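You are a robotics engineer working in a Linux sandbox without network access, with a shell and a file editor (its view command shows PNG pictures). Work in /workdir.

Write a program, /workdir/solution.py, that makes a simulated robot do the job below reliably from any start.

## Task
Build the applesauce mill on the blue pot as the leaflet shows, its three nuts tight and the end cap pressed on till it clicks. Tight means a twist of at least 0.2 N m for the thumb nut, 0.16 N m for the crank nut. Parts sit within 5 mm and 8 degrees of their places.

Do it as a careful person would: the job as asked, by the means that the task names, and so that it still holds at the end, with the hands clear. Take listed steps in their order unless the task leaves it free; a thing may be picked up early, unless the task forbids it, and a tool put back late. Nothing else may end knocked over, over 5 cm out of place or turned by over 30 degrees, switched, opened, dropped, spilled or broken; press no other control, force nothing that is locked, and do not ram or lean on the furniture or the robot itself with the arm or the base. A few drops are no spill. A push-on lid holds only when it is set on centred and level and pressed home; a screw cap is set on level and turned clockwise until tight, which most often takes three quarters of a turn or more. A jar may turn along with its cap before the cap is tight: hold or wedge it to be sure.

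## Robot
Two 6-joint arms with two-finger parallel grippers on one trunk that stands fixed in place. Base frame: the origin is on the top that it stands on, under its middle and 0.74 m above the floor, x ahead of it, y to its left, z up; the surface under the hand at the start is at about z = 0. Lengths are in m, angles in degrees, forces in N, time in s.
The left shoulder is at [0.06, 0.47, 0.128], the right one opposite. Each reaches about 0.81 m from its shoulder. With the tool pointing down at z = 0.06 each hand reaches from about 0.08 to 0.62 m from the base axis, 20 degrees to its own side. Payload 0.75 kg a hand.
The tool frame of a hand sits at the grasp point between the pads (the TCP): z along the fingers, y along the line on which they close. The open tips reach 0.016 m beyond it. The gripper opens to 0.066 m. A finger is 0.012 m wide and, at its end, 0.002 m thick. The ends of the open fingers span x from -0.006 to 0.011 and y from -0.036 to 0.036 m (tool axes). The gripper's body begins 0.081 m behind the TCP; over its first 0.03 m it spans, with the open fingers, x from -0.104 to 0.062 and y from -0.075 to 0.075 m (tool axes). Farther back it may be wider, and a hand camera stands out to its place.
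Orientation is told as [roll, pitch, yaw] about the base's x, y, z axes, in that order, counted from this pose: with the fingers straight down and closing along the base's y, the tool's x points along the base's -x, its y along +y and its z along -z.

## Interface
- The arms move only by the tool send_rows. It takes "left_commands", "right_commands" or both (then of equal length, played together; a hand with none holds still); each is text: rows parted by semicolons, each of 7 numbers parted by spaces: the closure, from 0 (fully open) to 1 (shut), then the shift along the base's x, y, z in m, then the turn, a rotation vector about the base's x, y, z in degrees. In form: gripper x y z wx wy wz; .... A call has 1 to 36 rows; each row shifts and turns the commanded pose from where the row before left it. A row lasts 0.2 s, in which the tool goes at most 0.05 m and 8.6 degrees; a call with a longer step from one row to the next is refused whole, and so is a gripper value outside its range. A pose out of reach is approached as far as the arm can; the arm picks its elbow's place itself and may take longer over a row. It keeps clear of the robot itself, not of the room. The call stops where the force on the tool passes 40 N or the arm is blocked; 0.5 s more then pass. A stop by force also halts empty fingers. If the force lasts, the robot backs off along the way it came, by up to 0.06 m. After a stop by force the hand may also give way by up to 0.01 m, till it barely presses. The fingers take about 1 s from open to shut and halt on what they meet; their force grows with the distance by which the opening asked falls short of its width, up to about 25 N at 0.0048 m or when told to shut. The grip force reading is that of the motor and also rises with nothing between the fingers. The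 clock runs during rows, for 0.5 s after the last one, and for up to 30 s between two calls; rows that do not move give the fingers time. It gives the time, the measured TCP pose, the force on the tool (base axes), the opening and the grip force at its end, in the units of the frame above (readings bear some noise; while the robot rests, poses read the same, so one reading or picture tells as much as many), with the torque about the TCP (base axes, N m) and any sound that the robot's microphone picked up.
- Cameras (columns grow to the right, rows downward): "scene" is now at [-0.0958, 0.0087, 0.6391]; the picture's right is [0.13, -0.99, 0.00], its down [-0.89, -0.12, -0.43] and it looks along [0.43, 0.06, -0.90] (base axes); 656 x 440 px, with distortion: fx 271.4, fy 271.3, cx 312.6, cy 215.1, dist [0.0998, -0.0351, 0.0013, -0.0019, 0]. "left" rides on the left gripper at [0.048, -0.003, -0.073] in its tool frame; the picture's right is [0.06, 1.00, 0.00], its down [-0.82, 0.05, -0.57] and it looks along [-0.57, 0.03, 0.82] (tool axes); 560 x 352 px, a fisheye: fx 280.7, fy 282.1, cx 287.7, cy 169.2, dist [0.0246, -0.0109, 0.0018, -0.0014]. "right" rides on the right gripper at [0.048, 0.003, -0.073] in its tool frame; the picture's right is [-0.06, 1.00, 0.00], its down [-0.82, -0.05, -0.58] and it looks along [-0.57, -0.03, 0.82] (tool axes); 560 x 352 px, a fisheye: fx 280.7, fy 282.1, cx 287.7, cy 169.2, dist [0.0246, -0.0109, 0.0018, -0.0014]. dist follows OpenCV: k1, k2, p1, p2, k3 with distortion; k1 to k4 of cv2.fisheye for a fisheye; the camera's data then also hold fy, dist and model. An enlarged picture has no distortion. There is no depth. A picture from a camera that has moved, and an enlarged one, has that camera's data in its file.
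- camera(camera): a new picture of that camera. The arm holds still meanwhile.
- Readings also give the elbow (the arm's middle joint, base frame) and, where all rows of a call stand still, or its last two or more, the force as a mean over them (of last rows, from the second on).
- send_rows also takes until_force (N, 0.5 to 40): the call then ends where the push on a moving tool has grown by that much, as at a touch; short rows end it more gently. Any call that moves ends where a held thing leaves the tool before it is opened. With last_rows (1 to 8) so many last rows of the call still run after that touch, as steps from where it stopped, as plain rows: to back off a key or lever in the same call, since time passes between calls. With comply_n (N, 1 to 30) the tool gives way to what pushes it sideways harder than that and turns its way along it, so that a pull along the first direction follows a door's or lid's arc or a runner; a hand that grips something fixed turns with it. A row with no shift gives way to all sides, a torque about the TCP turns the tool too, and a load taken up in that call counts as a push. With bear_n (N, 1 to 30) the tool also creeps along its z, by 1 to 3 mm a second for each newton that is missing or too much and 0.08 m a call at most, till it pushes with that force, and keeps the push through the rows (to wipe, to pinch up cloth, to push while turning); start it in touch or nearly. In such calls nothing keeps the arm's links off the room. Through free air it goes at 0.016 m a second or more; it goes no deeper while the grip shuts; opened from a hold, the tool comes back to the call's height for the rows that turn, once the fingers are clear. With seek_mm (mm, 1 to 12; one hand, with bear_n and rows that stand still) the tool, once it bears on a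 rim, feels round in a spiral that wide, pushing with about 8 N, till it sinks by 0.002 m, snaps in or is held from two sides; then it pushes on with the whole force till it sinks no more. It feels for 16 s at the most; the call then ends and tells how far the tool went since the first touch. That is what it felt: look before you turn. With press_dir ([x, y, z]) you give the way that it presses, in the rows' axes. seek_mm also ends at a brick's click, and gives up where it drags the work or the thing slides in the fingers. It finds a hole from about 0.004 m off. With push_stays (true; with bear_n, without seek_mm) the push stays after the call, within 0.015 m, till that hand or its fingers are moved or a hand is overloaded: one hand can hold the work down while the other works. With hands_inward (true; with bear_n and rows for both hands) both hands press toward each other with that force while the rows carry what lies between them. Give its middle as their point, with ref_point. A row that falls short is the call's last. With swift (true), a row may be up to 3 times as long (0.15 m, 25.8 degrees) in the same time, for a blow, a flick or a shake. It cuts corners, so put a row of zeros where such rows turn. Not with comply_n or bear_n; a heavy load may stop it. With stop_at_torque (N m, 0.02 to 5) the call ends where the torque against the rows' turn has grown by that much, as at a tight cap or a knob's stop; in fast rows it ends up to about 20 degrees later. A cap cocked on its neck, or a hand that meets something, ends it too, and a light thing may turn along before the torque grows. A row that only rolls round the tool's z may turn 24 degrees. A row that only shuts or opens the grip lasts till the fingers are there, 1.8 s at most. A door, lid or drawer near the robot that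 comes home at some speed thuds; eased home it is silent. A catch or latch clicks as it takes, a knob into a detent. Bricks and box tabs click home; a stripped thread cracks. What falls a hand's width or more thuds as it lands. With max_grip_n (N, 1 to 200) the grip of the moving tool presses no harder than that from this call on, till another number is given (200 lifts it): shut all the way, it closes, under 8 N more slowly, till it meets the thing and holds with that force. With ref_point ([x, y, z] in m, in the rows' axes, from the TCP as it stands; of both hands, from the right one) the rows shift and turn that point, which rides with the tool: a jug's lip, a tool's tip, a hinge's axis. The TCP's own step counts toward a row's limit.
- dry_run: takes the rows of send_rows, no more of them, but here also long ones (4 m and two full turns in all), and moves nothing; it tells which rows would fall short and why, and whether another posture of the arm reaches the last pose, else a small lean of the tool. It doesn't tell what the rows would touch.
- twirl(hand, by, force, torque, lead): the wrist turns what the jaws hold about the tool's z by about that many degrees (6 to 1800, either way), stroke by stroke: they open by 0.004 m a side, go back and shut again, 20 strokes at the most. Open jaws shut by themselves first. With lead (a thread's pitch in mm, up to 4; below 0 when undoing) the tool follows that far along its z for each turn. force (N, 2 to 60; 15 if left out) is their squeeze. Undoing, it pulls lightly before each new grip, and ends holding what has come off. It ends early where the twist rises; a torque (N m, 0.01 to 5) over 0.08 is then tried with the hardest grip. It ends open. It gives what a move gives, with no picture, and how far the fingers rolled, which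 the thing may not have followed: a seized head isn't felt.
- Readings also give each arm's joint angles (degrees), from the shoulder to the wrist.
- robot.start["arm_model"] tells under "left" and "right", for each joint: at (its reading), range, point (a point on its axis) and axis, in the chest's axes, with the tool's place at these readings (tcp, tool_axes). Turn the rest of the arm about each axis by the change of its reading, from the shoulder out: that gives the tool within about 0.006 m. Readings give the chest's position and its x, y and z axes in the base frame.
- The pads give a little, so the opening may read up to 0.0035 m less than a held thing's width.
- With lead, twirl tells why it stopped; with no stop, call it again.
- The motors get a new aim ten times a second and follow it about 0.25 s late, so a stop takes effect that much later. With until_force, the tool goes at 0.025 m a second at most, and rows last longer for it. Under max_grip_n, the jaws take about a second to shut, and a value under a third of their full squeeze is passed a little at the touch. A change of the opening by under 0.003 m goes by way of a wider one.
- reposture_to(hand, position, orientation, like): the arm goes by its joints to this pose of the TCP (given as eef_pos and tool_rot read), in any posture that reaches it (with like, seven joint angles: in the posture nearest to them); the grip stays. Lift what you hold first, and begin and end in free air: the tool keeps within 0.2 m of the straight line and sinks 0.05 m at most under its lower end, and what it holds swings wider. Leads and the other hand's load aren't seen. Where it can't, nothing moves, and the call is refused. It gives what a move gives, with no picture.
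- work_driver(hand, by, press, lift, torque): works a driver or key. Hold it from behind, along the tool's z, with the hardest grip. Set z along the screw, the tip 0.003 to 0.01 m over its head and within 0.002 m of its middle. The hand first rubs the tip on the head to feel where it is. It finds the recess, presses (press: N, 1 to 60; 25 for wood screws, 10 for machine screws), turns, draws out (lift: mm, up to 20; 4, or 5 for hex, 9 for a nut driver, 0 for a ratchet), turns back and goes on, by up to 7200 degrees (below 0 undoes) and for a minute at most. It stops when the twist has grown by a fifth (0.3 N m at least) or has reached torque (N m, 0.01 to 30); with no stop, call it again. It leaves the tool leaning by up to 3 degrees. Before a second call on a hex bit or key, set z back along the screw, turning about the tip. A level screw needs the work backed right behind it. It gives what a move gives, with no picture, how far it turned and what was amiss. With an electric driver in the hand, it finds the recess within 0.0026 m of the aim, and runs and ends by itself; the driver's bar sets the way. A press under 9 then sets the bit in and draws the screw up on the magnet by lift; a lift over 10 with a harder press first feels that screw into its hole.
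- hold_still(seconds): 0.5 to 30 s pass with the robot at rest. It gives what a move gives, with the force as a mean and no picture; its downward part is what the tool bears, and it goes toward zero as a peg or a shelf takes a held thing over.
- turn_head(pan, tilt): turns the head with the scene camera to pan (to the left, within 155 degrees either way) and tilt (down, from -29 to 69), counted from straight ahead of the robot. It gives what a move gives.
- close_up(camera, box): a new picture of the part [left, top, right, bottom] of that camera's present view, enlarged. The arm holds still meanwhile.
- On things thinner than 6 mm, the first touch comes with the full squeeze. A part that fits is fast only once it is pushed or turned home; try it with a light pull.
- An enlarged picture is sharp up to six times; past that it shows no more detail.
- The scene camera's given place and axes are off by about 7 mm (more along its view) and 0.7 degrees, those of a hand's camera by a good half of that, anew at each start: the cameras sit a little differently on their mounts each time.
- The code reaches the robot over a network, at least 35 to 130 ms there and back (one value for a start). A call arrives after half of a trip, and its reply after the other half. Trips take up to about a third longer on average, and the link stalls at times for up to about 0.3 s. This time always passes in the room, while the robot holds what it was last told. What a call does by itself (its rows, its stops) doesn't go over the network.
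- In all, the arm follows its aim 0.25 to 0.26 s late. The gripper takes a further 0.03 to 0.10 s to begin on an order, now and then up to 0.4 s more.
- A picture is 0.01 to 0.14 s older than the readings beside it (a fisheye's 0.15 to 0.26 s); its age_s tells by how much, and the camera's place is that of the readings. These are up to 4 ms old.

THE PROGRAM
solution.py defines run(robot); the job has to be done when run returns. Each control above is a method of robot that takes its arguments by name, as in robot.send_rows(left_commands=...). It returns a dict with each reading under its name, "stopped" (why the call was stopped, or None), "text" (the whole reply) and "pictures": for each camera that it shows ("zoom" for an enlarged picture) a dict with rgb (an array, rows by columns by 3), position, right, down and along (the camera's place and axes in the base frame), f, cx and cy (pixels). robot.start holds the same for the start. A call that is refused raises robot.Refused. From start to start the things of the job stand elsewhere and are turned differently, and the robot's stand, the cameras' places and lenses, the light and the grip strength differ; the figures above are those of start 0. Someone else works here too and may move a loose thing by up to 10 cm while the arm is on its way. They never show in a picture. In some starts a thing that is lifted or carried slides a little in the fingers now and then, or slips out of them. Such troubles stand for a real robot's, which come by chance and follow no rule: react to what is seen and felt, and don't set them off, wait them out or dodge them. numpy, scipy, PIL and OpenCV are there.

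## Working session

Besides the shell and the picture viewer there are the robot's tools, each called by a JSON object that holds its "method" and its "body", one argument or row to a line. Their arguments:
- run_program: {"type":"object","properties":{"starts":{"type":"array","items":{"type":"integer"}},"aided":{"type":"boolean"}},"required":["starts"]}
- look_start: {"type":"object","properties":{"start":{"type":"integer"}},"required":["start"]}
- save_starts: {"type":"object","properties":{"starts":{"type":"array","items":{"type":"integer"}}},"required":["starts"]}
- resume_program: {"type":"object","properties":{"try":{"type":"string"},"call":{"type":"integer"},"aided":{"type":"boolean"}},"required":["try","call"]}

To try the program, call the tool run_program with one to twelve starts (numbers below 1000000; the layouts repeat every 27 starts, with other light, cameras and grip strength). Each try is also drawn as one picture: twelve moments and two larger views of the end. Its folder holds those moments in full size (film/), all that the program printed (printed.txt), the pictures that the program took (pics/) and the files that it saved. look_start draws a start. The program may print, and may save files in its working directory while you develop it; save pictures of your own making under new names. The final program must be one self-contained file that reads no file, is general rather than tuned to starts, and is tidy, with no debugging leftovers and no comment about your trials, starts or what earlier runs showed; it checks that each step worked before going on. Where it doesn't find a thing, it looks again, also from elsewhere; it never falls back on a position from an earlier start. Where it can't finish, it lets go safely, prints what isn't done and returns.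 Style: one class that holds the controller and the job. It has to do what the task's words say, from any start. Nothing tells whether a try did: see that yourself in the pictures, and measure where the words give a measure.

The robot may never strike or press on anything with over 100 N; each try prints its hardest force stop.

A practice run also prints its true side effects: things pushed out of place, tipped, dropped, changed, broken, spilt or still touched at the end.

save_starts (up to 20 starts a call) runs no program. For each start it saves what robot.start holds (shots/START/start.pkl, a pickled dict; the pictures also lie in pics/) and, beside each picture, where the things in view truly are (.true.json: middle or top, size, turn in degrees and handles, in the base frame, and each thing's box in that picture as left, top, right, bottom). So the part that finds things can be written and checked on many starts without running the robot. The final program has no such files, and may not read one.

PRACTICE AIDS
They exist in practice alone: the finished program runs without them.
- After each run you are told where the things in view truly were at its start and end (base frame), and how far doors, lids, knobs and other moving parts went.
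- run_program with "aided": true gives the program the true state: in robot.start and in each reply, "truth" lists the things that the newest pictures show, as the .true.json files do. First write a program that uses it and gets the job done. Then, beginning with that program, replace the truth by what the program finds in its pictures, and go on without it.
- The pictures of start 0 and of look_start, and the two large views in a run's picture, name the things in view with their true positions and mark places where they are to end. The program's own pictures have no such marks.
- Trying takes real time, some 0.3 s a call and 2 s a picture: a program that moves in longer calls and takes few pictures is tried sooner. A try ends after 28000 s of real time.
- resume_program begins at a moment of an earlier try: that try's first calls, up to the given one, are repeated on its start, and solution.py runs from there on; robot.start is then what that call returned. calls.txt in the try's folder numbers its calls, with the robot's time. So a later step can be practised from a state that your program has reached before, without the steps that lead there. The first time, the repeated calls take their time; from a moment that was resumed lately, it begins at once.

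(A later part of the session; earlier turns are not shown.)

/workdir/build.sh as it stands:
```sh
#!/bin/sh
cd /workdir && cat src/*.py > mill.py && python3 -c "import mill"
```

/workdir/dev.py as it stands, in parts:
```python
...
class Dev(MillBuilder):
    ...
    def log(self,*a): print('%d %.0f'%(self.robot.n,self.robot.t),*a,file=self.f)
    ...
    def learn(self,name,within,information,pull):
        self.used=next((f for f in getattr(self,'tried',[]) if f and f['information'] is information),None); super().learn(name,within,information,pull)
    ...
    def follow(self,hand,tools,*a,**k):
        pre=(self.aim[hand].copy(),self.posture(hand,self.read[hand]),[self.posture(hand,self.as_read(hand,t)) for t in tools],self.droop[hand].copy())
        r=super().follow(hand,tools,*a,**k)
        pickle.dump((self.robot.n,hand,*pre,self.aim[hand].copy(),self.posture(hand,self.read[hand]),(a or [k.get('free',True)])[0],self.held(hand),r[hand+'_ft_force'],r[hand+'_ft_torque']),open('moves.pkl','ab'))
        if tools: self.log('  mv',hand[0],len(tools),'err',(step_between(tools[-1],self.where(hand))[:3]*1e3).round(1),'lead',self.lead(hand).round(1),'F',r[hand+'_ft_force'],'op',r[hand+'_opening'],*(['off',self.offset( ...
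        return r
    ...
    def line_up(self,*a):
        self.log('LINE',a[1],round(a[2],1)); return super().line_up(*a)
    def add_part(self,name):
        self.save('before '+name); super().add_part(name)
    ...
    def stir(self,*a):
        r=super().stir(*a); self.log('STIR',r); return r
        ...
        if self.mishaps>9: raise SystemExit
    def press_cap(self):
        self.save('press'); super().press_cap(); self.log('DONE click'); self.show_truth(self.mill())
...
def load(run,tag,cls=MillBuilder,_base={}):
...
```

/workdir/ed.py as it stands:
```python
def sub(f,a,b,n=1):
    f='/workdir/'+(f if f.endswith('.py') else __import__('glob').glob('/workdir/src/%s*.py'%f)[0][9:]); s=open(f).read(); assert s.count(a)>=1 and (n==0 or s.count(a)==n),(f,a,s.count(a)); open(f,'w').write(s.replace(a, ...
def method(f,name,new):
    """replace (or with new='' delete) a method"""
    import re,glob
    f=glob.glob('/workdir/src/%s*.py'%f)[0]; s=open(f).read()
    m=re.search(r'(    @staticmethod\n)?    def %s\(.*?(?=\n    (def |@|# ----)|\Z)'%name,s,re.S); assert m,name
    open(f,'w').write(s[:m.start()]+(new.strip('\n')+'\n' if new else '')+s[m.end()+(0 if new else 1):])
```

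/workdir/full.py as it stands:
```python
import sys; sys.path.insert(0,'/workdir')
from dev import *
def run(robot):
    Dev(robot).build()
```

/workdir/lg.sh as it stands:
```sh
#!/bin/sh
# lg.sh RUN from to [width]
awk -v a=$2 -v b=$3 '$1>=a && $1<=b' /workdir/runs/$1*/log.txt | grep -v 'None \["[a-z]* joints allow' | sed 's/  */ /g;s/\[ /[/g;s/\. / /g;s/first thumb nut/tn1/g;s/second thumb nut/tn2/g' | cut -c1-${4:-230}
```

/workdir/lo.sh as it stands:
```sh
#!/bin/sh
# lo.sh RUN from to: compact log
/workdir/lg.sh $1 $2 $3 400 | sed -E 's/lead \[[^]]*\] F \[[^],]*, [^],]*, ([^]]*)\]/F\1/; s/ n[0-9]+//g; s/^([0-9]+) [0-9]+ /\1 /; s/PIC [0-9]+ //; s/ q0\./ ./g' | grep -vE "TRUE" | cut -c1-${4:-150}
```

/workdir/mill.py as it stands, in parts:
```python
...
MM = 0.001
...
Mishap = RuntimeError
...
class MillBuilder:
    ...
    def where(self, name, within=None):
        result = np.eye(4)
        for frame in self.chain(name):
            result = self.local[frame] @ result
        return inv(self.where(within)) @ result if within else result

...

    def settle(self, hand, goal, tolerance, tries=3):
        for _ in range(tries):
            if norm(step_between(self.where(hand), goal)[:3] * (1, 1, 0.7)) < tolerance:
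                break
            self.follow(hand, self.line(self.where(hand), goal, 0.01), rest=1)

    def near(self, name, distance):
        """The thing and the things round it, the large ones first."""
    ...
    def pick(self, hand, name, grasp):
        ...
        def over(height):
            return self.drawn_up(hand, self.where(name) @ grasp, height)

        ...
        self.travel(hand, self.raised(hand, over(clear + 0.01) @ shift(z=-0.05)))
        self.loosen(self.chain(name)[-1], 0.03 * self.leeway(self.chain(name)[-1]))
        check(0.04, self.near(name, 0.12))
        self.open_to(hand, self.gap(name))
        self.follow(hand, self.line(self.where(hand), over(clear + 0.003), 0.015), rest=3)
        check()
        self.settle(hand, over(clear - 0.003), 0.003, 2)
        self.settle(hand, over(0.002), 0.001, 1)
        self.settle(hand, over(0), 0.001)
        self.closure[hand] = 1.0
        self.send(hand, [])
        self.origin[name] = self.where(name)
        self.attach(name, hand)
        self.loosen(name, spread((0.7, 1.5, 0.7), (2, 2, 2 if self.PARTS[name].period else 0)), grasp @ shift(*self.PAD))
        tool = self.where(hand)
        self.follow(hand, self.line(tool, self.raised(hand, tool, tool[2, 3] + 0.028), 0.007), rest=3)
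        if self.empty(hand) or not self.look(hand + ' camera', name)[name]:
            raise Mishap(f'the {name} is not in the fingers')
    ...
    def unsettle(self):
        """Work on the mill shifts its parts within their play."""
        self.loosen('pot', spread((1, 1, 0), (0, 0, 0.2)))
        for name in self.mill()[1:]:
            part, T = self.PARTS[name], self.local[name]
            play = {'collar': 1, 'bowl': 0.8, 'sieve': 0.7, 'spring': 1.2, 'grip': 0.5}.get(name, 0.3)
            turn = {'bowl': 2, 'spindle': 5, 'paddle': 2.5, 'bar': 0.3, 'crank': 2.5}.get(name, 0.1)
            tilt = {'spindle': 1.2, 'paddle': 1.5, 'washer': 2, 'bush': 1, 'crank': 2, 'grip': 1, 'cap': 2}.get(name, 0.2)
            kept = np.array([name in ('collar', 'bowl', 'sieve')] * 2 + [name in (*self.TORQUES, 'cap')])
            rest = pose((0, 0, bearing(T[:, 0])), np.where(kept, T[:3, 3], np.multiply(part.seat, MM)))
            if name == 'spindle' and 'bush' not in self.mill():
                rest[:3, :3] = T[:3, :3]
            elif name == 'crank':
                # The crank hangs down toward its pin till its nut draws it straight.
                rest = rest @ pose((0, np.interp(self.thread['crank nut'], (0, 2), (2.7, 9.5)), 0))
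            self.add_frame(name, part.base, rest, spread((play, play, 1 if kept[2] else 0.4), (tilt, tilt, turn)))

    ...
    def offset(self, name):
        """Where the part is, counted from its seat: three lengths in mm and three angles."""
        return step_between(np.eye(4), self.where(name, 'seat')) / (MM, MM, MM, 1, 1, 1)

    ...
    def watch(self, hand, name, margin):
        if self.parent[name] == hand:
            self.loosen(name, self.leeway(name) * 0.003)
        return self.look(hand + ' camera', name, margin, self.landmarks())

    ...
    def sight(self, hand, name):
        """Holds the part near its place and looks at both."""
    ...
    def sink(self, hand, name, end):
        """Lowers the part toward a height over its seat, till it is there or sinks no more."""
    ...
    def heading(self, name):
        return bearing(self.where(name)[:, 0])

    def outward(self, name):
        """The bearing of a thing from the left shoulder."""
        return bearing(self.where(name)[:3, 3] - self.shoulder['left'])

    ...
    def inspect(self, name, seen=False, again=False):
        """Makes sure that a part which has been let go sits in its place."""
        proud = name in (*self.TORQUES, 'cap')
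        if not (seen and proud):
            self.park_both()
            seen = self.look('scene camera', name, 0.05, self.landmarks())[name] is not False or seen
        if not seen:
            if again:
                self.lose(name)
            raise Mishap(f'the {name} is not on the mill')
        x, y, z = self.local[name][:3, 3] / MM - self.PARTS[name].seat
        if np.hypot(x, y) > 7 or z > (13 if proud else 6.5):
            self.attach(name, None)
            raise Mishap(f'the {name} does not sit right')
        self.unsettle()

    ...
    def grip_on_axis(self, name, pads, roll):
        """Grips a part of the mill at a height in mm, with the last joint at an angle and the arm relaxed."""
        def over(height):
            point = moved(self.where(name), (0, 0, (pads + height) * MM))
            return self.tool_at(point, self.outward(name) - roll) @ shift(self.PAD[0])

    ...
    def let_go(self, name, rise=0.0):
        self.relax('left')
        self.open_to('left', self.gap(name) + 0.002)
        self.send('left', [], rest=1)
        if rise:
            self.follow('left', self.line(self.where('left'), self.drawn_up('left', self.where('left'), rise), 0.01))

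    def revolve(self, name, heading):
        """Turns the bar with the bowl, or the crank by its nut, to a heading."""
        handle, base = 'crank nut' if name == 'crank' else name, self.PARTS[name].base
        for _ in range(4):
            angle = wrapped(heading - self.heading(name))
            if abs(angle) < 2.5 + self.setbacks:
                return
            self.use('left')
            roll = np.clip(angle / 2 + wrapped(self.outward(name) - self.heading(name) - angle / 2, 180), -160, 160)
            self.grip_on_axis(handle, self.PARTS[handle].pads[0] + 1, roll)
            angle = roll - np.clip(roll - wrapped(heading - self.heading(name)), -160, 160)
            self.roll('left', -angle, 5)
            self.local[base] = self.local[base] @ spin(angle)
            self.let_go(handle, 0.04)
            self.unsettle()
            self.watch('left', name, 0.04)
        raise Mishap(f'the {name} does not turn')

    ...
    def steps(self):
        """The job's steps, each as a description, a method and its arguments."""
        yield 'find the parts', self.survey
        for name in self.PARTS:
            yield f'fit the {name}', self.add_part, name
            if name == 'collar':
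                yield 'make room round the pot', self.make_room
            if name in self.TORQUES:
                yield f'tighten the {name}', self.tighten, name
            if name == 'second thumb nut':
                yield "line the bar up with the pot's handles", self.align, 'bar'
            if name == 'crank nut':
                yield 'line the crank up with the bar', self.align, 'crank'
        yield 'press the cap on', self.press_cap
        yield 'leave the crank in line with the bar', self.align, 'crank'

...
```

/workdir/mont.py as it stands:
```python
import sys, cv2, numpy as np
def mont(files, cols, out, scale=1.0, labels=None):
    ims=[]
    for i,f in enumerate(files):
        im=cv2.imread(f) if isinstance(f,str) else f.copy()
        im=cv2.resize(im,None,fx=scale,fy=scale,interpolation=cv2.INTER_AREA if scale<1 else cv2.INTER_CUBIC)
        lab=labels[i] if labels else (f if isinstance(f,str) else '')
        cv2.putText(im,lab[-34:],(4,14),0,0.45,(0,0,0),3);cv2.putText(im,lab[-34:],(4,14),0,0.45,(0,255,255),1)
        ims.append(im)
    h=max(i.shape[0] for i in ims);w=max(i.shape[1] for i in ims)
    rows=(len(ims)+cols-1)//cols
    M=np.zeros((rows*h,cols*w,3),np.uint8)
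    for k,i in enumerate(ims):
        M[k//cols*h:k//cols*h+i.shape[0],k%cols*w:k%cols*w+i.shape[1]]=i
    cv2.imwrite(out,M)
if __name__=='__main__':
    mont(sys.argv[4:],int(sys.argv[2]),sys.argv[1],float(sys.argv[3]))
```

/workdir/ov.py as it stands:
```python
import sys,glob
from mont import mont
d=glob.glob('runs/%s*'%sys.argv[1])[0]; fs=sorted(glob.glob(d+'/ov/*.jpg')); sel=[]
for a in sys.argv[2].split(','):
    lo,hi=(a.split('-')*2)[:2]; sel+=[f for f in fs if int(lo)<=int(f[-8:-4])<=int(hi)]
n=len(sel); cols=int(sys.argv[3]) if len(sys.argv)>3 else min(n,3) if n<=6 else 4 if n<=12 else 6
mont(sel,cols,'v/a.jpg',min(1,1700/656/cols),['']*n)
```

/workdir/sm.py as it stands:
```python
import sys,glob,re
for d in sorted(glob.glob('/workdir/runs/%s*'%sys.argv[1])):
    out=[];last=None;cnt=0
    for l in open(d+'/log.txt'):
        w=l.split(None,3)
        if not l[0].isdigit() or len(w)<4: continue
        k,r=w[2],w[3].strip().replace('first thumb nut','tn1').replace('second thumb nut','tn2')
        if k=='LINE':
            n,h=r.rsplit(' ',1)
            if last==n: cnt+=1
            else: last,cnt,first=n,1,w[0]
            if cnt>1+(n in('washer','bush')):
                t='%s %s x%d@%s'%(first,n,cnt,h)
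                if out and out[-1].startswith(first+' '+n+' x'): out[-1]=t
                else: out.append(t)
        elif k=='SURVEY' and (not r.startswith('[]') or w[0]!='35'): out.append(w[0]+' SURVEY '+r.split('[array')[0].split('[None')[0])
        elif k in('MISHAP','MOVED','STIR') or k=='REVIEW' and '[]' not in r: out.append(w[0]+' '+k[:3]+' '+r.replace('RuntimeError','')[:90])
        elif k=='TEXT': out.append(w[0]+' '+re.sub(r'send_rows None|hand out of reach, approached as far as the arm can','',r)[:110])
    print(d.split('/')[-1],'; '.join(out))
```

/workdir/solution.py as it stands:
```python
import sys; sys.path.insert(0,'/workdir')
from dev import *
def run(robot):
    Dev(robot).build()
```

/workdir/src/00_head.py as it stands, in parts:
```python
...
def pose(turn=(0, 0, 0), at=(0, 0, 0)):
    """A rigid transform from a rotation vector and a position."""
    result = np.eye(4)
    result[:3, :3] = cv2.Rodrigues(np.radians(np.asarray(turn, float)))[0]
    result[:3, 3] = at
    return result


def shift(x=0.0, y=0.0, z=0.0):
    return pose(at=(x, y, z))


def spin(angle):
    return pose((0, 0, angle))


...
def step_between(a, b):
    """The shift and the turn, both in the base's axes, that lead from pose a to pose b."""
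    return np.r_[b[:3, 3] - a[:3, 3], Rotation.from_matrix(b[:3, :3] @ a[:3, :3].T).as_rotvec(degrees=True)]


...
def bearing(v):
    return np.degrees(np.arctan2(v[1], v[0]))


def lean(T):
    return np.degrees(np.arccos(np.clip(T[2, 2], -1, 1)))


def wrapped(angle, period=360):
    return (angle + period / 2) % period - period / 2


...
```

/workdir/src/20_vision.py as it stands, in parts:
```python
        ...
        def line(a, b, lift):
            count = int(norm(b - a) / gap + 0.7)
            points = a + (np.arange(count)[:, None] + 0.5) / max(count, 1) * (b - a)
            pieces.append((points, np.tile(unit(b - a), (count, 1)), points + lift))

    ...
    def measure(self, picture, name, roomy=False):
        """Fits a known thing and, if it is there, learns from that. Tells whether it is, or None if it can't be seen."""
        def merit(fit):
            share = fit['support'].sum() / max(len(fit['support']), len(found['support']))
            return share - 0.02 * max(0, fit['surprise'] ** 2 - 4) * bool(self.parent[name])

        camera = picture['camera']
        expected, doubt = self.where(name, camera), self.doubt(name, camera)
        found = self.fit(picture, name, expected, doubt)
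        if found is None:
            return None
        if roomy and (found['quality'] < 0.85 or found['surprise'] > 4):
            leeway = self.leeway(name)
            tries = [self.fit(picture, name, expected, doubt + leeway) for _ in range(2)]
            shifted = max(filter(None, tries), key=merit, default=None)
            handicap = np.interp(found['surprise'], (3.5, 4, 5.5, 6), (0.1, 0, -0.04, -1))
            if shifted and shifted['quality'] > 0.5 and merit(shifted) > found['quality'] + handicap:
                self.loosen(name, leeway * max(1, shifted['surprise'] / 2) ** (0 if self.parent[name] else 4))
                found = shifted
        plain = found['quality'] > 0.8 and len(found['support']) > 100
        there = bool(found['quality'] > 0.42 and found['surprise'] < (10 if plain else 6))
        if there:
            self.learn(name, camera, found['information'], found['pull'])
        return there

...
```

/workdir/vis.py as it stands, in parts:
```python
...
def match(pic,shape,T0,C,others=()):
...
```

```bash
cd /workdir && cat > e.py <<'E'
from ed import *
sub('20','''        if there:
            self.learn(name, camera''','''        if there and (roomy or found['surprise'] < np.interp(found['quality'], (0.55, 0.8, 0.81), (2.5, 6, 10))):
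            self.learn(name, camera''')
sub('60','''    def settle(self, hand, goal, tolerance, tries=3):''','''    def settle(self, hand, goal, tolerance, tries=3, free=True):''')
sub('60','''goal, 0.01), rest=1)

    def near''','''goal, 0.01), free, rest=1)

    def near''')
sub('60','''        self.settle(hand, over(0), 0.001)
        self.closure[hand] = 1.0''','''        self.settle(hand, over(0), 0.001, 2, free=False)
        self.closure[hand] = 1.0''')
sub('60','''            rest = pose((0, 0, bearing(T[:, 0])), np.where(kept, T[:3, 3], np.multiply(part.seat, MM)))
''','''            heading = bearing(T[:, 0])
            heading -= wrapped(heading, 180) * (name == 'bar')
            rest = pose((0, 0, heading), np.where(kept, T[:3, 3], np.multiply(part.seat, MM)))
''')
sub('60','abs(angle) < 2.5 + self.setbacks',"abs(angle) < (2.5 if name == 'bar' else 4.5) + self.setbacks")
method('60','insert','''
    def press(self):
        """Presses the held cap down on the pin, no harder than it takes to hear it click."""
        start, down = self.where('left'), -self.where('crank')[:3, 2]
        for depth in range(3, 16 + 2 * self.setbacks, 2):
            if not self.clicked and step_between(start, self.where('left'))[2] > -0.006:
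                self.follow('left', [shift(*down * depth * MM) @ start], False, rest=1)

    def insert(self, hand, name, height, end):
        """Lowers the held part from a height over its seat. Where it catches, it is lifted and tried a little aside."""
        entry = self.PARTS[name].entry
        for attempt in range(12):
            if attempt % 3 == 0 and height > entry - 3:
                self.sight(hand, name)
            seat, size = self.local['seat'], np.sqrt(attempt // 2 * (1 + self.setbacks))
            turn = size * (-1) ** attempt * {'bar': 0.3, 'paddle': 3.5, 'crank': 3.5}.get(name, 0)
            self.local['seat'] = seat @ spin(137 * attempt) @ shift(0.6 * size * MM) @ spin(turn - 137 * attempt)
            self.line_up(hand, name, height)
            self.sink(hand, name, end)
            self.local['seat'] = seat
            if name == 'bush' and end + 3.5 < self.offset(name)[2] < 12 and self.stir(hand, name):
                self.sink(hand, name, end)
            if name == 'cap' and self.offset(name)[2] < 4.5:
                self.press()
            self.unsettle()
            if self.clicked:
                return
            if not (self.watch(hand, name, 0.04)[name] or self.watch(hand, name, 0.03)[name]):
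                raise Mishap(f'the {name} has shifted in the fingers')
            *aside, height = self.offset(name)[:3]
            if name == 'cap' or norm(aside) > 8 or height < end - 8:
                height = max(height, entry)
            elif height < end + 3.5:
                return
            if name in self.TORQUES and lean(self.local[name]) < 165:
                raise Mishap(f'the {name} has tipped in the fingers')
            lift = shift(z=(height + 8 - self.offset(name)[2]) * MM)
            self.follow(hand, self.line(self.where(hand), lift @ self.where(hand), 0.004), False, rest=1)
        raise Mishap(f'the {name} does not go onto its seat')
''')
method('60','press_cap','''
    def secure_cap(self):
        """Presses the cap once more if it has sprung off its catch."""
        if self.setbacks and not self.clicked:
            self.add_part('cap')
        if not self.clicked:
            self.grip_on_axis('cap', 7, wrapped(self.outward('cap') - self.heading('crank'), 180))
            self.press()
            self.let_go('cap', 0.04)
            self.unsettle()
            self.watch('left', 'cap', 0.06)
        if not self.clicked:
            raise Mishap('the cap does not click')
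''')
sub('60',"self.press_cap","self.secure_cap")
sub('60',"np.hypot(x, y) > 7 or z > (13 if proud else 6.5)","np.hypot(x, y) > 7 or not -8 < z < (13 if proud else 6.5)")
sub('dev.py',"press_cap","secure_cap",0)
E
python3 e.py && ./build.sh && grep -h -A1 " off " runs/03[34]_*/log.txt | grep -c x; python3 - <<'E'
import re,glob,collections,numpy as np
S=collections.defaultdict(list)
for f in glob.glob('/workdir/runs/03[34]_*/log.txt'):
    L=open(f).read().split('\n'); name=None; got=False
    for l in L:
        if ' LINE ' in l: name=l.split(' LINE ')[1].rsplit(' ',1)[0]; got=False
        elif re.match(r'\d+ \d+ +off',l) and name and not got:
            v=np.array(l.split('[')[1].split(']')[0].split(),float); got=True
            end={'bush':2}.get(name,6 if 'nut' in name else 0)
            if v[2]<end+3.5: S[name].append((np.hypot(*v[:2]),v[2]-end))
for k,v in S.items(): v=np.array(v); print(k,len(v),np.sort(v[:,0])[-3:].round(1),np.sort(v[:,1])[[0,1,len(v)//2,-1]].round(1))
E
```

```text
0
collar 24 [2.5 2.6 3.1] [-1.1 -1.   0.4  3. ]
bowl 24 [1.6 1.9 2.2] [-0.6 -0.4  0.1  1.2]
sieve 23 [1.6 1.7 1.7] [0.5 0.5 0.8 1.2]
spindle 22 [1.6 2.1 2.6] [-1.7 -1.6  0.2  1.7]
paddle 22 [1.5 1.6 2.5] [-0.9 -0.8  0.1  1.7]
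spring 22 [1.8 2.9 3. ] [-1.6 -1.5  1.5  2.8]
washer 22 [1.7 1.7 1.8] [-0.2 -0.2  0.2  2.3]
bar 22 [1.1 1.1 1.2] [-0.8 -0.7 -0.1  0.6]
first thumb nut 22 [0.9 1.  1.5] [-1.3 -1.  -0.5  0.5]
second thumb nut 22 [1.  1.1 1.2] [-1.5 -1.4 -0.6 -0. ]
bush 39 [1.9 2.  2.1] [-2.2 -1.9  0.6  3.5]
crank 22 [1.  1.1 1.8] [-1.6 -1.6 -0.2  0.8]
crank nut 22 [1.  1.2 1.3] [-0.3 -0.1  0.5  2.1]
grip 22 [1.  1.  1.5] [0.5 1.2 1.8 2.5]
cap 22 [ 6.7  8.1 17.5] [-6.8 -4.8  0.2  3.1]
```

```bash
cd /workdir
rm -rf runs/02[0-9]_*/st runs/03[01]_*/st; cp full.py solution.py
```

```text
(no output)
```

{"method": "run_program", "body": {
  "starts": [243,244,245,246,247,248,249,250,251,252,253,255],
  "aided": true
}}

```text
start 243: the simulator could not run this start; take another

start 244: the program ran to its end; ended at 1726 s after 1038 calls; force stops 0; side effects: none; picture: runs/035_start244/film.png
truly, at the start (base frame, m): enamel pot middle [0.291, 0.126, 0.04], turned -89.0 degrees; pot collar middle [0.272, -0.102, 0.009], turned -94.0 degrees; mill bowl middle [0.381, 0.364, 0.051], turned -90.0 degrees; sieve disc middle [0.227, 0.315, 0.011], turned -79.0 degrees; spindle middle [0.417, -0.282, 0.06], turned -100.0 degrees; sweep paddle middle [0.232, -0.271, 0.02], turned 121.0 degrees; spring middle [0.354, -0.226, 0.012], turned 2.0 degrees; thrust washer middle [0.101, 0.342, 0.004], turned -151.0 degrees; bridge bar middle [0.558, -0.174, 0.005], turned 0.0 degrees; bearing bush middle [0.191, 0.402, 0.009], turned 162.0 degrees; crank middle [0.465, -0.109, 0.025], turned 0.0 degrees; wooden grip middle [0.047, -0.192, 0.016], turned 3.0 degrees; thumb nut middle [0.09, 0.147, 0.007], turned -8.0 degrees; thumb nut middle [0.414, 0.161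, 0.007], turned 143.0 degrees; crank nut middle [0.434, -0.373, 0.008], turned -68.0 degrees; end cap middle [0.108, -0.077, 0.008], turned -160.0 degrees
truly, at the end (base frame, m): enamel pot middle [0.292, 0.126, 0.04], turned -89.0 degrees; pot collar middle [0.294, 0.126, 0.083], turned -33.0 degrees; mill bowl middle [0.295, 0.125, 0.125], turned -90.0 degrees; sieve disc middle [0.295, 0.123, 0.089], turned -51.0 degrees; spindle middle [0.295, 0.124, 0.139], turned -11.0 degrees; sweep paddle middle [0.295, 0.123, 0.102], turned -104.0 degrees; spring middle [0.295, 0.123, 0.134], turned 158.0 degrees; thrust washer middle [0.295, 0.124, 0.149], turned -86.0 degrees; bridge bar middle [0.295, 0.124, 0.158], turned -91.0 degrees; bearing bush middle [0.295, 0.124, 0.163], turned 107.0 degrees; crank middle [0.297, 0.157, 0.196], turned 86.0 degrees; wooden grip middle [0.299, 0.187, 0.195], turned 2.0 degrees; thumb nut middle [0.296, 0.215, 0.17], turned 78.0 degrees; thumb nut middle [0.294, 0.035, 0.17], turned -86.0 degrees; crank nut middle [0.295, 0.126, 0.19], turned -69.0 degrees; end cap middle [0.299, 0.188, 0.219], turned -132.0 degrees
The mill is built.

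start 245: the simulator could not run this start; take another

start 246: the simulator could not run this start; take another

start 247: the program ran to its end; ended at 1829 s after 1118 calls; force stops 0; side effects: none; picture: runs/035_start247/film.png
truly, at the start (base frame, m): enamel pot middle [0.294, 0.085, 0.04], turned -90.0 degrees; pot collar middle [0.275, -0.144, 0.009], turned -85.0 degrees; mill bowl middle [0.393, 0.345, 0.051], turned -90.0 degrees; sieve disc middle [0.229, 0.301, 0.011], turned 153.0 degrees; spindle middle [0.382, -0.337, 0.06], turned -66.0 degrees; sweep paddle middle [0.27, -0.323, 0.02], turned -8.0 degrees; spring middle [0.514, -0.321, 0.012], turned 120.0 degrees; thrust washer middle [0.25, 0.451, 0.004], turned -41.0 degrees; bridge bar middle [0.413, -0.168, 0.005], turned -90.0 degrees; bearing bush middle [0.026, 0.285, 0.009], turned 13.0 degrees; crank middle [0.421, -0.003, 0.025], turned 105.0 degrees; wooden grip middle [0.03, -0.128, 0.016], turned 145.0 degrees; thumb nut middle [0.122, 0.02, 0.007], turned 129.0 degrees; thumb nut middle [0.415, 0.198, 0.007], turned 109.0 degrees; crank nut middle [0.534, -0.196, 0.008], turned -43.0 degrees; end cap middle [0.127, -0.161, 0.008], turned -127.0 degrees
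truly, at the end (base frame, m): enamel pot middle [0.294, 0.084, 0.04], turned -90.0 degrees; pot collar middle [0.295, 0.083, 0.083], turned -168.0 degrees; mill bowl middle [0.297, 0.082, 0.125], turned -94.0 degrees; sieve disc middle [0.297, 0.08, 0.089], turned -166.0 degrees; spindle middle [0.297, 0.082, 0.139], turned -3.0 degrees; sweep paddle middle [0.297, 0.08, 0.102], turned 87.0 degrees; spring middle [0.298, 0.081, 0.134], turned -95.0 degrees; thrust washer middle [0.297, 0.081, 0.149], turned -71.0 degrees; bridge bar middle [0.297, 0.081, 0.158], turned -93.0 degrees; bearing bush middle [0.297, 0.082, 0.163], turned 29.0 degrees; crank middle [0.299, 0.115, 0.196], turned 87.0 degrees; wooden grip middle [0.301, 0.145, 0.194], turned -80.0 degrees; thumb nut middle [0.303, 0.172, 0.17], turned 154.0 degrees; thumb nut middle [0.291, -0.008, 0.17], turned -73.0 degrees; crank nut middle [0.297, 0.084, 0.19], turned -105.0 degrees; end cap middle [0.301, 0.146, 0.218], turned -84.0 degrees
The mill is built.

start 248: the simulator could not run this start; take another

start 249: the program ran to its end; ended at 1718 s after 1041 calls; force stops 0; side effects: none; picture: runs/035_start249/film.png
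truly, at the start (base frame, m): enamel pot middle [0.424, 0.185, 0.04], turned 72.0 degrees; pot collar middle [0.316, -0.045, 0.009], turned -90.0 degrees; mill bowl middle [0.481, 0.536, 0.051], turned 9.0 degrees; sieve disc middle [0.201, 0.505, 0.011], turned 20.0 degrees; spindle middle [0.499, -0.228, 0.06], turned -92.0 degrees; sweep paddle middle [0.157, -0.103, 0.02], turned -30.0 degrees; spring middle [0.61, -0.249, 0.012], turned -63.0 degrees; thrust washer middle [0.281, 0.204, 0.004], turned -87.0 degrees; bridge bar middle [0.455, -0.073, 0.005], turned -89.0 degrees; bearing bush middle [0.507, 0.397, 0.009], turned 108.0 degrees; crank middle [0.547, -0.13, 0.025], turned 2.0 degrees; wooden grip middle [0.402, -0.265, 0.016], turned -150.0 degrees; thumb nut middle [0.31, 0.578, 0.007], turned -171.0 degrees; thumb nut middle [0.275, 0.373, 0.007], turned -116.0 degrees; crank nut middle [0.613, -0.193, 0.008], turned 58.0 degrees; end cap middle [0.509, -0.022, 0.008], turned -105.0 degrees
truly, at the end (base frame, m): enamel pot middle [0.423, 0.185, 0.04], turned 72.0 degrees; pot collar middle [0.422, 0.184, 0.083], turned -79.0 degrees; mill bowl middle [0.421, 0.183, 0.125], turned 72.0 degrees; sieve disc middle [0.421, 0.181, 0.089], turned 0.0 degrees; spindle middle [0.422, 0.184, 0.139], turned -110.0 degrees; sweep paddle middle [0.421, 0.182, 0.102], turned -109.0 degrees; spring middle [0.421, 0.183, 0.134], turned 70.0 degrees; thrust washer middle [0.422, 0.184, 0.149], turned -108.0 degrees; bridge bar middle [0.422, 0.184, 0.158], turned -107.0 degrees; bearing bush middle [0.422, 0.184, 0.163], turned 16.0 degrees; crank middle [0.433, 0.216, 0.195], turned 70.0 degrees; wooden grip middle [0.443, 0.243, 0.194], turned -100.0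 degrees; thumb nut middle [0.449, 0.269, 0.17], turned 89.0 degrees; thumb nut middle [0.394, 0.098, 0.17], turned -121.0 degrees; crank nut middle [0.423, 0.186, 0.19], turned -19.0 degrees; end cap middle [0.444, 0.245, 0.217], turned -34.0 degrees
The mill is built.

start 250: the simulator could not run this start; take another

start 251: the simulator could not run this start; take another

start 252: the simulator could not run this start; take another

start 253: the simulator could not run this start; take another

start 255: the program ran to its end; ended at 2176 s after 1370 calls; force stops 0; side effects: none; picture: runs/035_start255/film.png
truly, at the start (base frame, m): enamel pot middle [0.274, 0.068, 0.04], turned -87.0 degrees; pot collar middle [0.267, -0.151, 0.009], turned -93.0 degrees; mill bowl middle [0.385, 0.31, 0.051], turned -90.0 degrees; sieve disc middle [0.051, 0.179, 0.011], turned 171.0 degrees; spindle middle [0.413, -0.354, 0.06], turned -88.0 degrees; sweep paddle middle [0.259, -0.333, 0.02], turned -81.0 degrees; spring middle [0.352, -0.299, 0.012], turned 101.0 degrees; thrust washer middle [0.385, 0.456, 0.004], turned -117.0 degrees; bridge bar middle [0.442, -0.191, 0.005], turned -101.0 degrees; bearing bush middle [0.151, 0.088, 0.009], turned 7.0 degrees; crank middle [0.553, -0.354, 0.025], turned 156.0 degrees; wooden grip middle [0.173, -0.293, 0.016], turned 63.0 degrees; thumb nut middle [0.094, 0.339, 0.007], turned 141.0 degrees; thumb nut middle [0.153, 0.325, 0.007], turned -150.0 degrees; crank nut middle [0.408, 0.109, 0.008], turned 74.0 degrees; end cap middle [0.119, 0.007, 0.008], turned 143.0 degrees
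truly, at the end (base frame, m): enamel pot middle [0.274, 0.067, 0.04], turned -87.0 degrees; pot collar middle [0.274, 0.065, 0.083], turned -106.0 degrees; mill bowl middle [0.274, 0.065, 0.125], turned -89.0 degrees; sieve disc middle [0.274, 0.067, 0.089], turned -83.0 degrees; spindle middle [0.274, 0.066, 0.139], turned 27.0 degrees; sweep paddle middle [0.274, 0.066, 0.102], turned 28.0 degrees; spring middle [0.274, 0.066, 0.134], turned -53.0 degrees; thrust washer middle [0.274, 0.065, 0.149], turned -115.0 degrees; bridge bar middle [0.274, 0.064, 0.158], turned -89.0 degrees; bearing bush middle [0.274, 0.065, 0.163], turned 68.0 degrees; crank middle [0.187, -0.018, 0.011], turned -105.0 degrees; wooden grip middle [0.173, -0.293, 0.016], turned 63.0 degrees; thumb nut middle [0.273, 0.155, 0.17], turned 95.0 degrees; thumb nut middle [0.275, -0.025, 0.17], turned -123.0 degrees; crank nut middle [0.408, 0.109, 0.008], turned 74.0 degrees; end cap middle [0.119, 0.007, 0.008], turned 143.0 degrees
Not done: fit the crank; fit the crank nut; tighten the crank nut; line the crank up with the bar; fit the grip; fit the cap; press the cap on; leave the crank in line with the bar.
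```

```bash
cd /workdir; ls runs | grep 035; ls runs/035_start243 2>/dev/null; for d in runs/035_*; do tail -1 $d/log.txt | cut -c1-100; done; python3 sm.py 035; free -g; df -h /tmp | tail -1
```

```text
035_start243
035_start244
035_start245
035_start246
035_start247
035_start248
035_start249
035_start250
035_start251
035_start252
035_start253
035_start255
log.txt
moves.pkl
ov
pics
printed.txt
solution.py
st
19 19  PIC 19 scene 
1037 1725   mv l 18 err [ 0.6 -0.2  0.3] lead [ 0.2 -0.6  0.4  0.1 -0.2  0. ] F [8.7, 3.8, 3.9] op 0
23 18  PIC 23 scene sieve q0.86 s0.8 n493
25 18  PIC 25 scene bar q0.97 s0.6 n511
1117 1828   mv l 20 err [-0.2 -0.2 -1.3] lead [ 0.1 -0.6  0.2  0.1  0.1 -0.1] F [8.1, 3.5, 4.5] op 0
19 19  PIC 19 scene 
1040 1717   mv l 14 err [1.9 0.  0.7] lead [ 0.2 -0.6  0.4  0.1 -0.2  0.1] F [7.3, 4.0, 5.5] op 0.03
19 19  PIC 19 scene 
24 19  PIC 24 scene bar q0.95 s0.5 n447
22 19  PIC 22 scene collar q0.77 s1.4 n635
20 19 CLAIM bowl [0.38 0.33] True q0.72 c0.00
1370 2174  PIC 1370 scene bar q0.91 s0.8 n330; paddle q0.72 s0.9 n164; spindle q0.64 s1.0 n65; bush 
035_start243 
035_start244 45 SURVEY [] ; 284 spring x5@4.8; 720 STI True; 1032  ['heard: snap']
035_start245 
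035_start246 
035_start247 46 send_rows stopped in row 8 (right hand): the held thing left the tool; the commanded pose is now the measured ; 46 MIS ('the right arm was stopped: stopped in row 8 (right hand): the held thing left the tool; ; 73 send_rows stopped in row 8 (right hand): the held thing left the tool; the commanded pose is now the measured ; 73 MIS ('the right arm was stopped: stopped in row 8 (right hand): the held thing left the tool; ; 1096 MOV cap [0.127, -0.161, 0.008] [0.121, -0.161, 0.008] 0; 1112  ['heard: snap']
035_start248 
035_start249 1035  ['heard: snap']
035_start250 
035_start251 
035_start252 
035_start253 
035_start255 332 MOV bar [0.156, -0.092, 0.005] [0.062, -0.061, 0.005] 0; 333 MIS ('the bar is not where it was'); 843 STI False; 825 bush x3@7.4; 889 send_rows stopped in row 8 (left hand): the held thing left the tool; the commanded pose is now the measured o; 889 MIS ('the left arm was stopped: stopped in row 8 (left hand): the held thing left the tool; th; 980 MIS ('the crank is nowhere to be seen'); 1076 MIS ('the crank is nowhere to be seen'); 1176 MIS ('the crank is nowhere to be seen'); 1265 MIS ('the crank is nowhere to be seen'); 1354 MIS ('the crank is nowhere to be seen')
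               total        used        free      shared  buff/cache   available
Mem:               3           0           2           0           0           3
Swap:              0           0           0
/dev/vda        252G   18G   64G  22% /
```

```bash
cd /workdir && cat runs/035_start243/printed.txt | tail -5; ls -la --time-style=full-iso runs/035_start24[356]/log.txt runs/035_start24[47]/log.txt runs/035_start255/log.txt; dmesg 2>/dev/null | tail -5; ./lo.sh 035_start255 876 896 200; ./lo.sh 035_start247 40 48 200;  ./lo.sh 035_start247 66 74 200
```

```text
-rw-r--r-- 1 agent agent    606 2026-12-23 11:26:04.680552882 +0000 runs/035_start243/log.txt
-rw-r--r-- 1 agent agent 124415 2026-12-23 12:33:57.678071299 +0000 runs/035_start244/log.txt
-rw-r--r-- 1 agent agent    962 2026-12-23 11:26:04.289226482 +0000 runs/035_start245/log.txt
-rw-r--r-- 1 agent agent   1134 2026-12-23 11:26:07.245899615 +0000 runs/035_start246/log.txt
-rw-r--r-- 1 agent agent 135040 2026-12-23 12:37:07.126079289 +0000 runs/035_start247/log.txt
-rw-r--r-- 1 agent agent 114738 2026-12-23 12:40:41.780337551 +0000 runs/035_start255/log.txt
877 mv r 4 err [0.4 0.5 -2.3] F-6.6 op 0.0298
877 PICK crank left tilt 0
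878 mv r 26 err [-0.1 0.9 -0.2] F2.0 op 0.0298
880 mv l 31 err [-1 -0.1 3 ] F-0.8 op 0.0657
881 left crank .81 s1.0
882 mv l 4 err [0.6 -1.3 2.5] F3.9 op 0.0297
883 left crank .81 s1.2
884 mv l 1 err [0.6 -0.7 0.4] F3.5 op 0.0297
885 mv l 2 err [-0.4 0.4 -3 ] F2.9 op 0.0295
887 mv l 4 err [-0.3 -0.5 -5.5] F-5.9 op 0.0149
888 REFIND crank [0 0 -0.] 0.9s
888 left crank .71 s1.8
888 HELD crank [-1.06 0.04 1.09 -0.12 -2.09 -0.04] 0.0149
888 SAVE held crank wall 2927
889 TEXT send_rows stopped in row 8 (left hand): the held thing left the tool; the commanded pose is now the measured one ['stopped in row 8 (left hand): the held thing left the tool; the commanded po
889 MISHAP RuntimeError('the left arm was stopped: stopped in row 8 (left hand): the held thing left the tool; the commanded pose is now the measured one')
889 SAVE mishap 889 wall 2931
893 mv l 26 err [0.2 0.7 -0.2] F5.3 op 0.012
40 mv r 2 err [0.8 -0.1 -3.7] F5.0 op 0.043
41 mv r 1 err [-2 -2.2 -4.8] F-1.8 op 0.043
42 mv r 1 err [-1.8 -1 -2.9] F-4.6 op 0.043
44 mv r 4 err [-1.6 -3.3 -8.9] F-7.7 op 0.028
45 right collar .77 s1.5
45 HELD collar [-1.14 0.19 -3.21 0.1 -0.98 0.24] 0.028
45 SAVE held collar wall 796
46 TEXT send_rows stopped in row 8 (right hand): the held thing left the tool; the commanded pose is now the measured one ['stopped in row 8 (right hand): the held thing left the tool; the commanded p
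46 MISHAP RuntimeError('the right arm was stopped: stopped in row 8 (right hand): the held thing left the tool; the commanded pose is now the measured one')
46 SAVE mishap 46 wall 797
66 mv r 1 err [-1.6 0.8 -0 ] F3.0 op 0.043
67 mv r 2 err [-0.2 -0.6 -0.6] F3.7 op 0.043
68 mv r 1 err [0.9 -1 -1.4] F0.6 op 0.043
69 mv r 1 err [0.7 -0 -1.5] F-0.9 op 0.043
71 mv r 4 err [0.5 -0.6 -6.2] F-7.8 op 0.0283
72 right collar .81 s0.4
72 HELD collar [1.08 -0.21 -2.25 -0.08 0.04 -0.35] 0.0283
72 SAVE held collar wall 831
73 TEXT send_rows stopped in row 8 (right hand): the held thing left the tool; the commanded pose is now the measured one ['stopped in row 8 (right hand): the held thing left the tool; the commanded p
73 MISHAP RuntimeError('the right arm was stopped: stopped in row 8 (right hand): the held thing left the tool; the commanded pose is now the measured one')
73 SAVE mishap 73 wall 833
```

```bash
cd /workdir && cat > t_a.py <<'E'
from dev import *
import glob,re
for f in sorted(glob.glob('runs/03[2-5]_*/log.txt')):
    r=f.split('/')[1]; L=open(f).read().split('\n')
    for i,l in enumerate(L):
        if 'MISHAP' in l and ('left the tool' in l or 'in the fingers' in l):
            n=int(l.split()[0]); m=load(r,'mishap_%d'%n); pk=[x for x in L[:i] if 'PICK' in x][-1]; h='left' if ' left ' in pk else 'right'
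            name=pk.split('PICK ')[1].split(' '+h)[0]
            print(r,pk,'|',l[:90],(m.where(h)[:3,3]*1e3).round(),(m.origin[name][:3,3]*1e3).round(),m.opening[h])
E
python3 t_a.py; sed -n 44,50p runs/035_start247/calls.txt | cut -c1-700; python3 ov.py 035_start255 888,895-902 4
```

```text
032_start197 66 80 PICK crank left tilt 0 | 78 103 MISHAP RuntimeError('the crank is not in the fingers') [441.  29.  51.] [435.   4.  -0.] 0.0
033_start197 157 224 PICK spindle right tilt 15 | 167 238 MISHAP RuntimeError('the spindle is not in the fingers') [ 429. -313.  113.] [ 432. -313.    5.] 0.0058
034_start193 683 969 PICK crank right tilt 15 | 694 992 MISHAP RuntimeError('the crank is not in the fingers') [420. -14.  36.] [429. -30.   0.] 0.0
44 62.1 s send_rows
45 62.4 s close_up
46 65.0 s send_rows
47 66.7 s hold_still
48 67.8 s send_rows
49 68.9 s reposture_to
50 70.2 s send_rowsTraceback (most recent call last):
  File "/workdir/t_a.py", line 8, in <module>
    name=pk.split('PICK ')[1].split(' '+h)[0]
         ~~~~~~~~~~~~~~~~~^^^
IndexError: list index out of range
```

View /workdir/v/a.jpg

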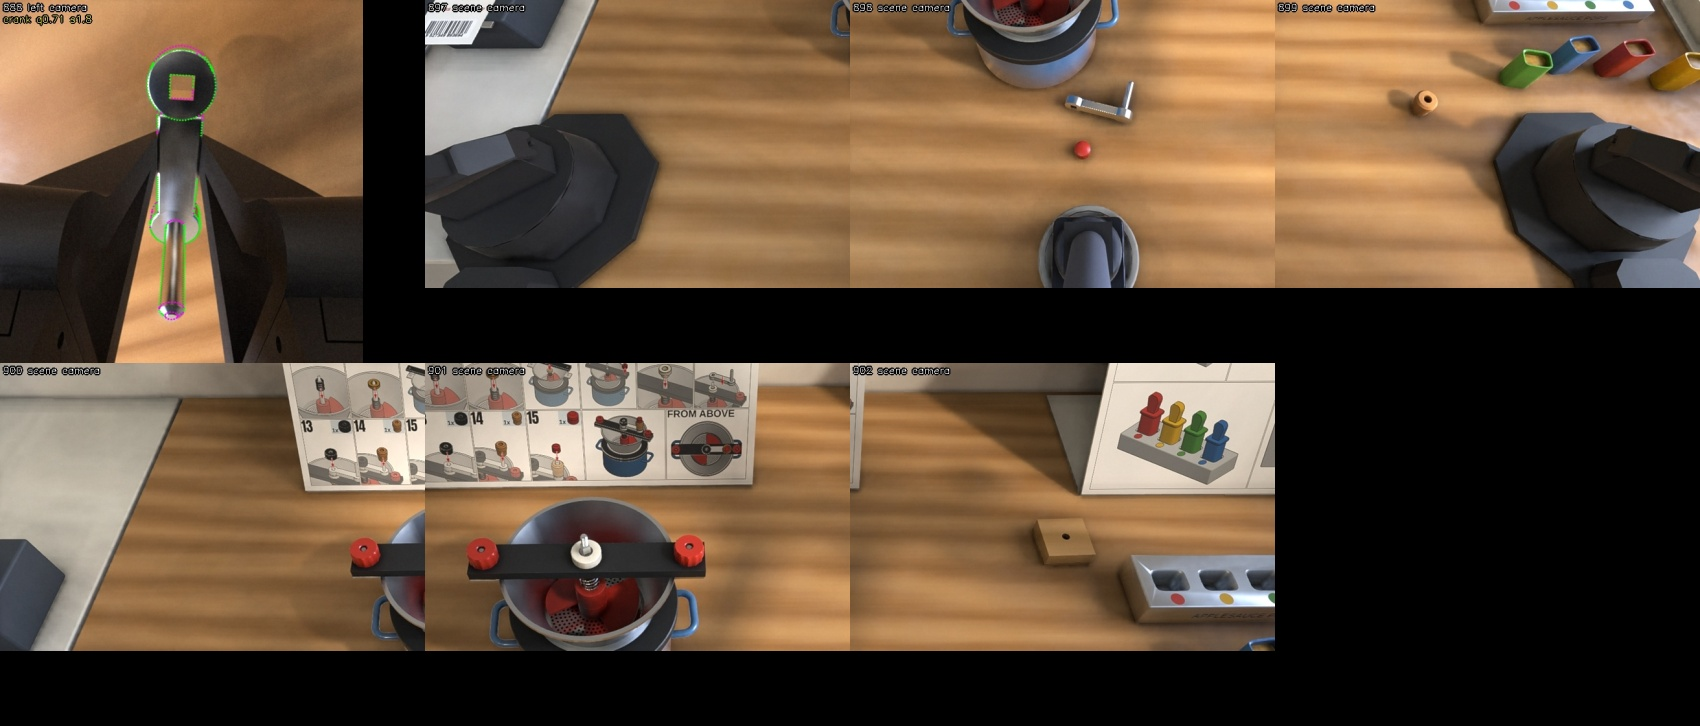

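```bash
cd /workdir && sed -i "s/h='left' if ' left ' in pk else 'right'/h=pk.split()[-3]/; s/if 'PICK' in x/if re.match(r'\\\\d+ \\\\d+ PICK',x)/" t_a.py && python3 t_a.py; grep -h "left the tool" runs/03[01]_*/log.txt | head -3 | cut -c1-150;  ./lo.sh 035_start247 46 60 200; grep -A3 -B12 "left the tool" runs/034_start213/log.txt | head -20 | cut -c1-170
```

```text
032_start197 66 80 PICK crank left tilt 0 | 78 103 MISHAP RuntimeError('the crank is not in the fingers') [441.  29.  51.] [435.   4.  -0.] 0.0
033_start197 157 224 PICK spindle right tilt 15 | 167 238 MISHAP RuntimeError('the spindle is not in the fingers') [ 429. -313.  113.] [ 432. -313.    5.] 0.0058
034_start193 683 969 PICK crank right tilt 15 | 694 992 MISHAP RuntimeError('the crank is not in the fingers') [420. -14.  36.] [429. -30.   0.] 0.0
034_start193 683 969 PICK crank right tilt 15 | 696 994 MISHAP RuntimeError('the left arm was stopped: stopped in row 1 (right hand): the  [420. -14.  38.] [429. -30.   0.] 0.0
034_start213 94 119 PICK sieve left tilt 0 | 105 136 MISHAP RuntimeError('the left arm was stopped: stopped in row 1 (left hand): the h [ 86. 278.  51.] [ 87. 280.   0.] 0.0
035_start247 35 18 PICK collar right tilt 0 | 46 65 MISHAP RuntimeError('the right arm was stopped: stopped in row 8 (right hand): the h [209. -93. 139.] [ 272. -142.   -0.] 0.0
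035_start247 61 79 PICK collar right tilt 0 | 73 104 MISHAP RuntimeError('the right arm was stopped: stopped in row 8 (right hand): the  [ 331. -131.  139.] [ 259. -144.   -0.] 0.0
035_start255 877 1270 PICK crank left tilt 0 | 889 1299 MISHAP RuntimeError('the left arm was stopped: stopped in row 8 (left hand): the  [147. -50. 202.] [127. -77.   0.] 0.0
139 173    TEXT send_rows stopped in row 1 (left hand): the held thing left the tool; the commanded pose is now the measured one ['stopped in row 1 (l
139 173 MISHAP RuntimeError('the left arm was stopped: stopped in row 1 (left hand): the held thing left the tool; the commanded pose is now the measu
RuntimeError: the left arm was stopped: stopped in row 1 (left hand): the held thing left the tool; the commanded pose is now the measured one
46 TEXT send_rows stopped in row 8 (right hand): the held thing left the tool; the commanded pose is now the measured one ['stopped in row 8 (right hand): the held thing left the tool; the commanded p
46 MISHAP RuntimeError('the right arm was stopped: stopped in row 8 (right hand): the held thing left the tool; the commanded pose is now the measured one')
46 SAVE mishap 46 wall 797
52 mv r 25 err [0.9 -1.4 -1.6] F3.6 op 0.012
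54 scene 
55 scene 
56 scene 
57 scene 
58 scene 
59 scene 
59 REVIEW 6s []
59 SAVE before collar wall 812
60 scene 
93 119 TRUE bowl [0.15, 0.086, 0.125] yaw 13.0 tilt 0 [0.074, 0.175] | est [145.2  86.3  73.7] yaw 13.4 tilt 0.5
93 119 SAVE before sieve wall 213
94 119 PICK sieve left tilt 0
95 126   mv l 28 err [-0.  -0.6  1. ] lead [ 0.1  0.6  0.4 -0.1 -0.1  0.1] F [1.2, 1.1, 5.4] op 0.0661
96 126  PIC 96 left  sieve q0.89 s1.2 n379
97 129   mv l 4 err [0.2 0.2 0.2] lead [ 0.1  0.6  0.4 -0.1 -0.1 -0.1] F [1.3, 0.2, 5.6] op 0.0339
98 129  PIC 98 left  sieve q0.86 s1.5 n408
99 130   mv l 1 err [-0.5 -0.5 -0.6] lead [ 0.   0.3  0.4 -0.1 -0.   0. ] F [0.9, 1.4, 5.1] op 0.0339
100 131   mv l 2 err [-0.1  0.8 -0.6] lead [ 0.2  0.6  0.2 -0.1 -0.   0.1] F [-2.0, 0.3, 5.0] op 0.0339
101 132   mv l 1 err [ 0.3  0.4 -0.6] lead [ 0.1  0.4  0.2 -0.1 -0.1  0.1] F [-0.2, 1.5, 4.7] op 0.0339
103 135   mv l 4 err [ 0.5  0.2 -1.2] lead [-0.2 -0.6 -0.4  0.1  0.1 -0.1] F [-1.1, -2.7, -8.7] op 0.0081
104 135  PIC 104 left  sieve* q0.64 s5.9 n284
105 136    TEXT send_rows stopped in row 1 (left hand): the held thing left the tool; the commanded pose is now the measured one ['stopped in row 1 (left hand): the held 
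105 136 MISHAP RuntimeError('the left arm was stopped: stopped in row 1 (left hand): the held thing left the tool; the commanded pose is now the measured one')
105 136 SAVE mishap 105 wall 230
Traceback (most recent call last):
  File "/workdir/mill.py", line 1745, in persist
--
  File "/workdir/mill.py", line 1264, in withdraw
    self.follow(hand, self.line(tool, self.drawn_up(hand, tool, rise), 0.007))
```

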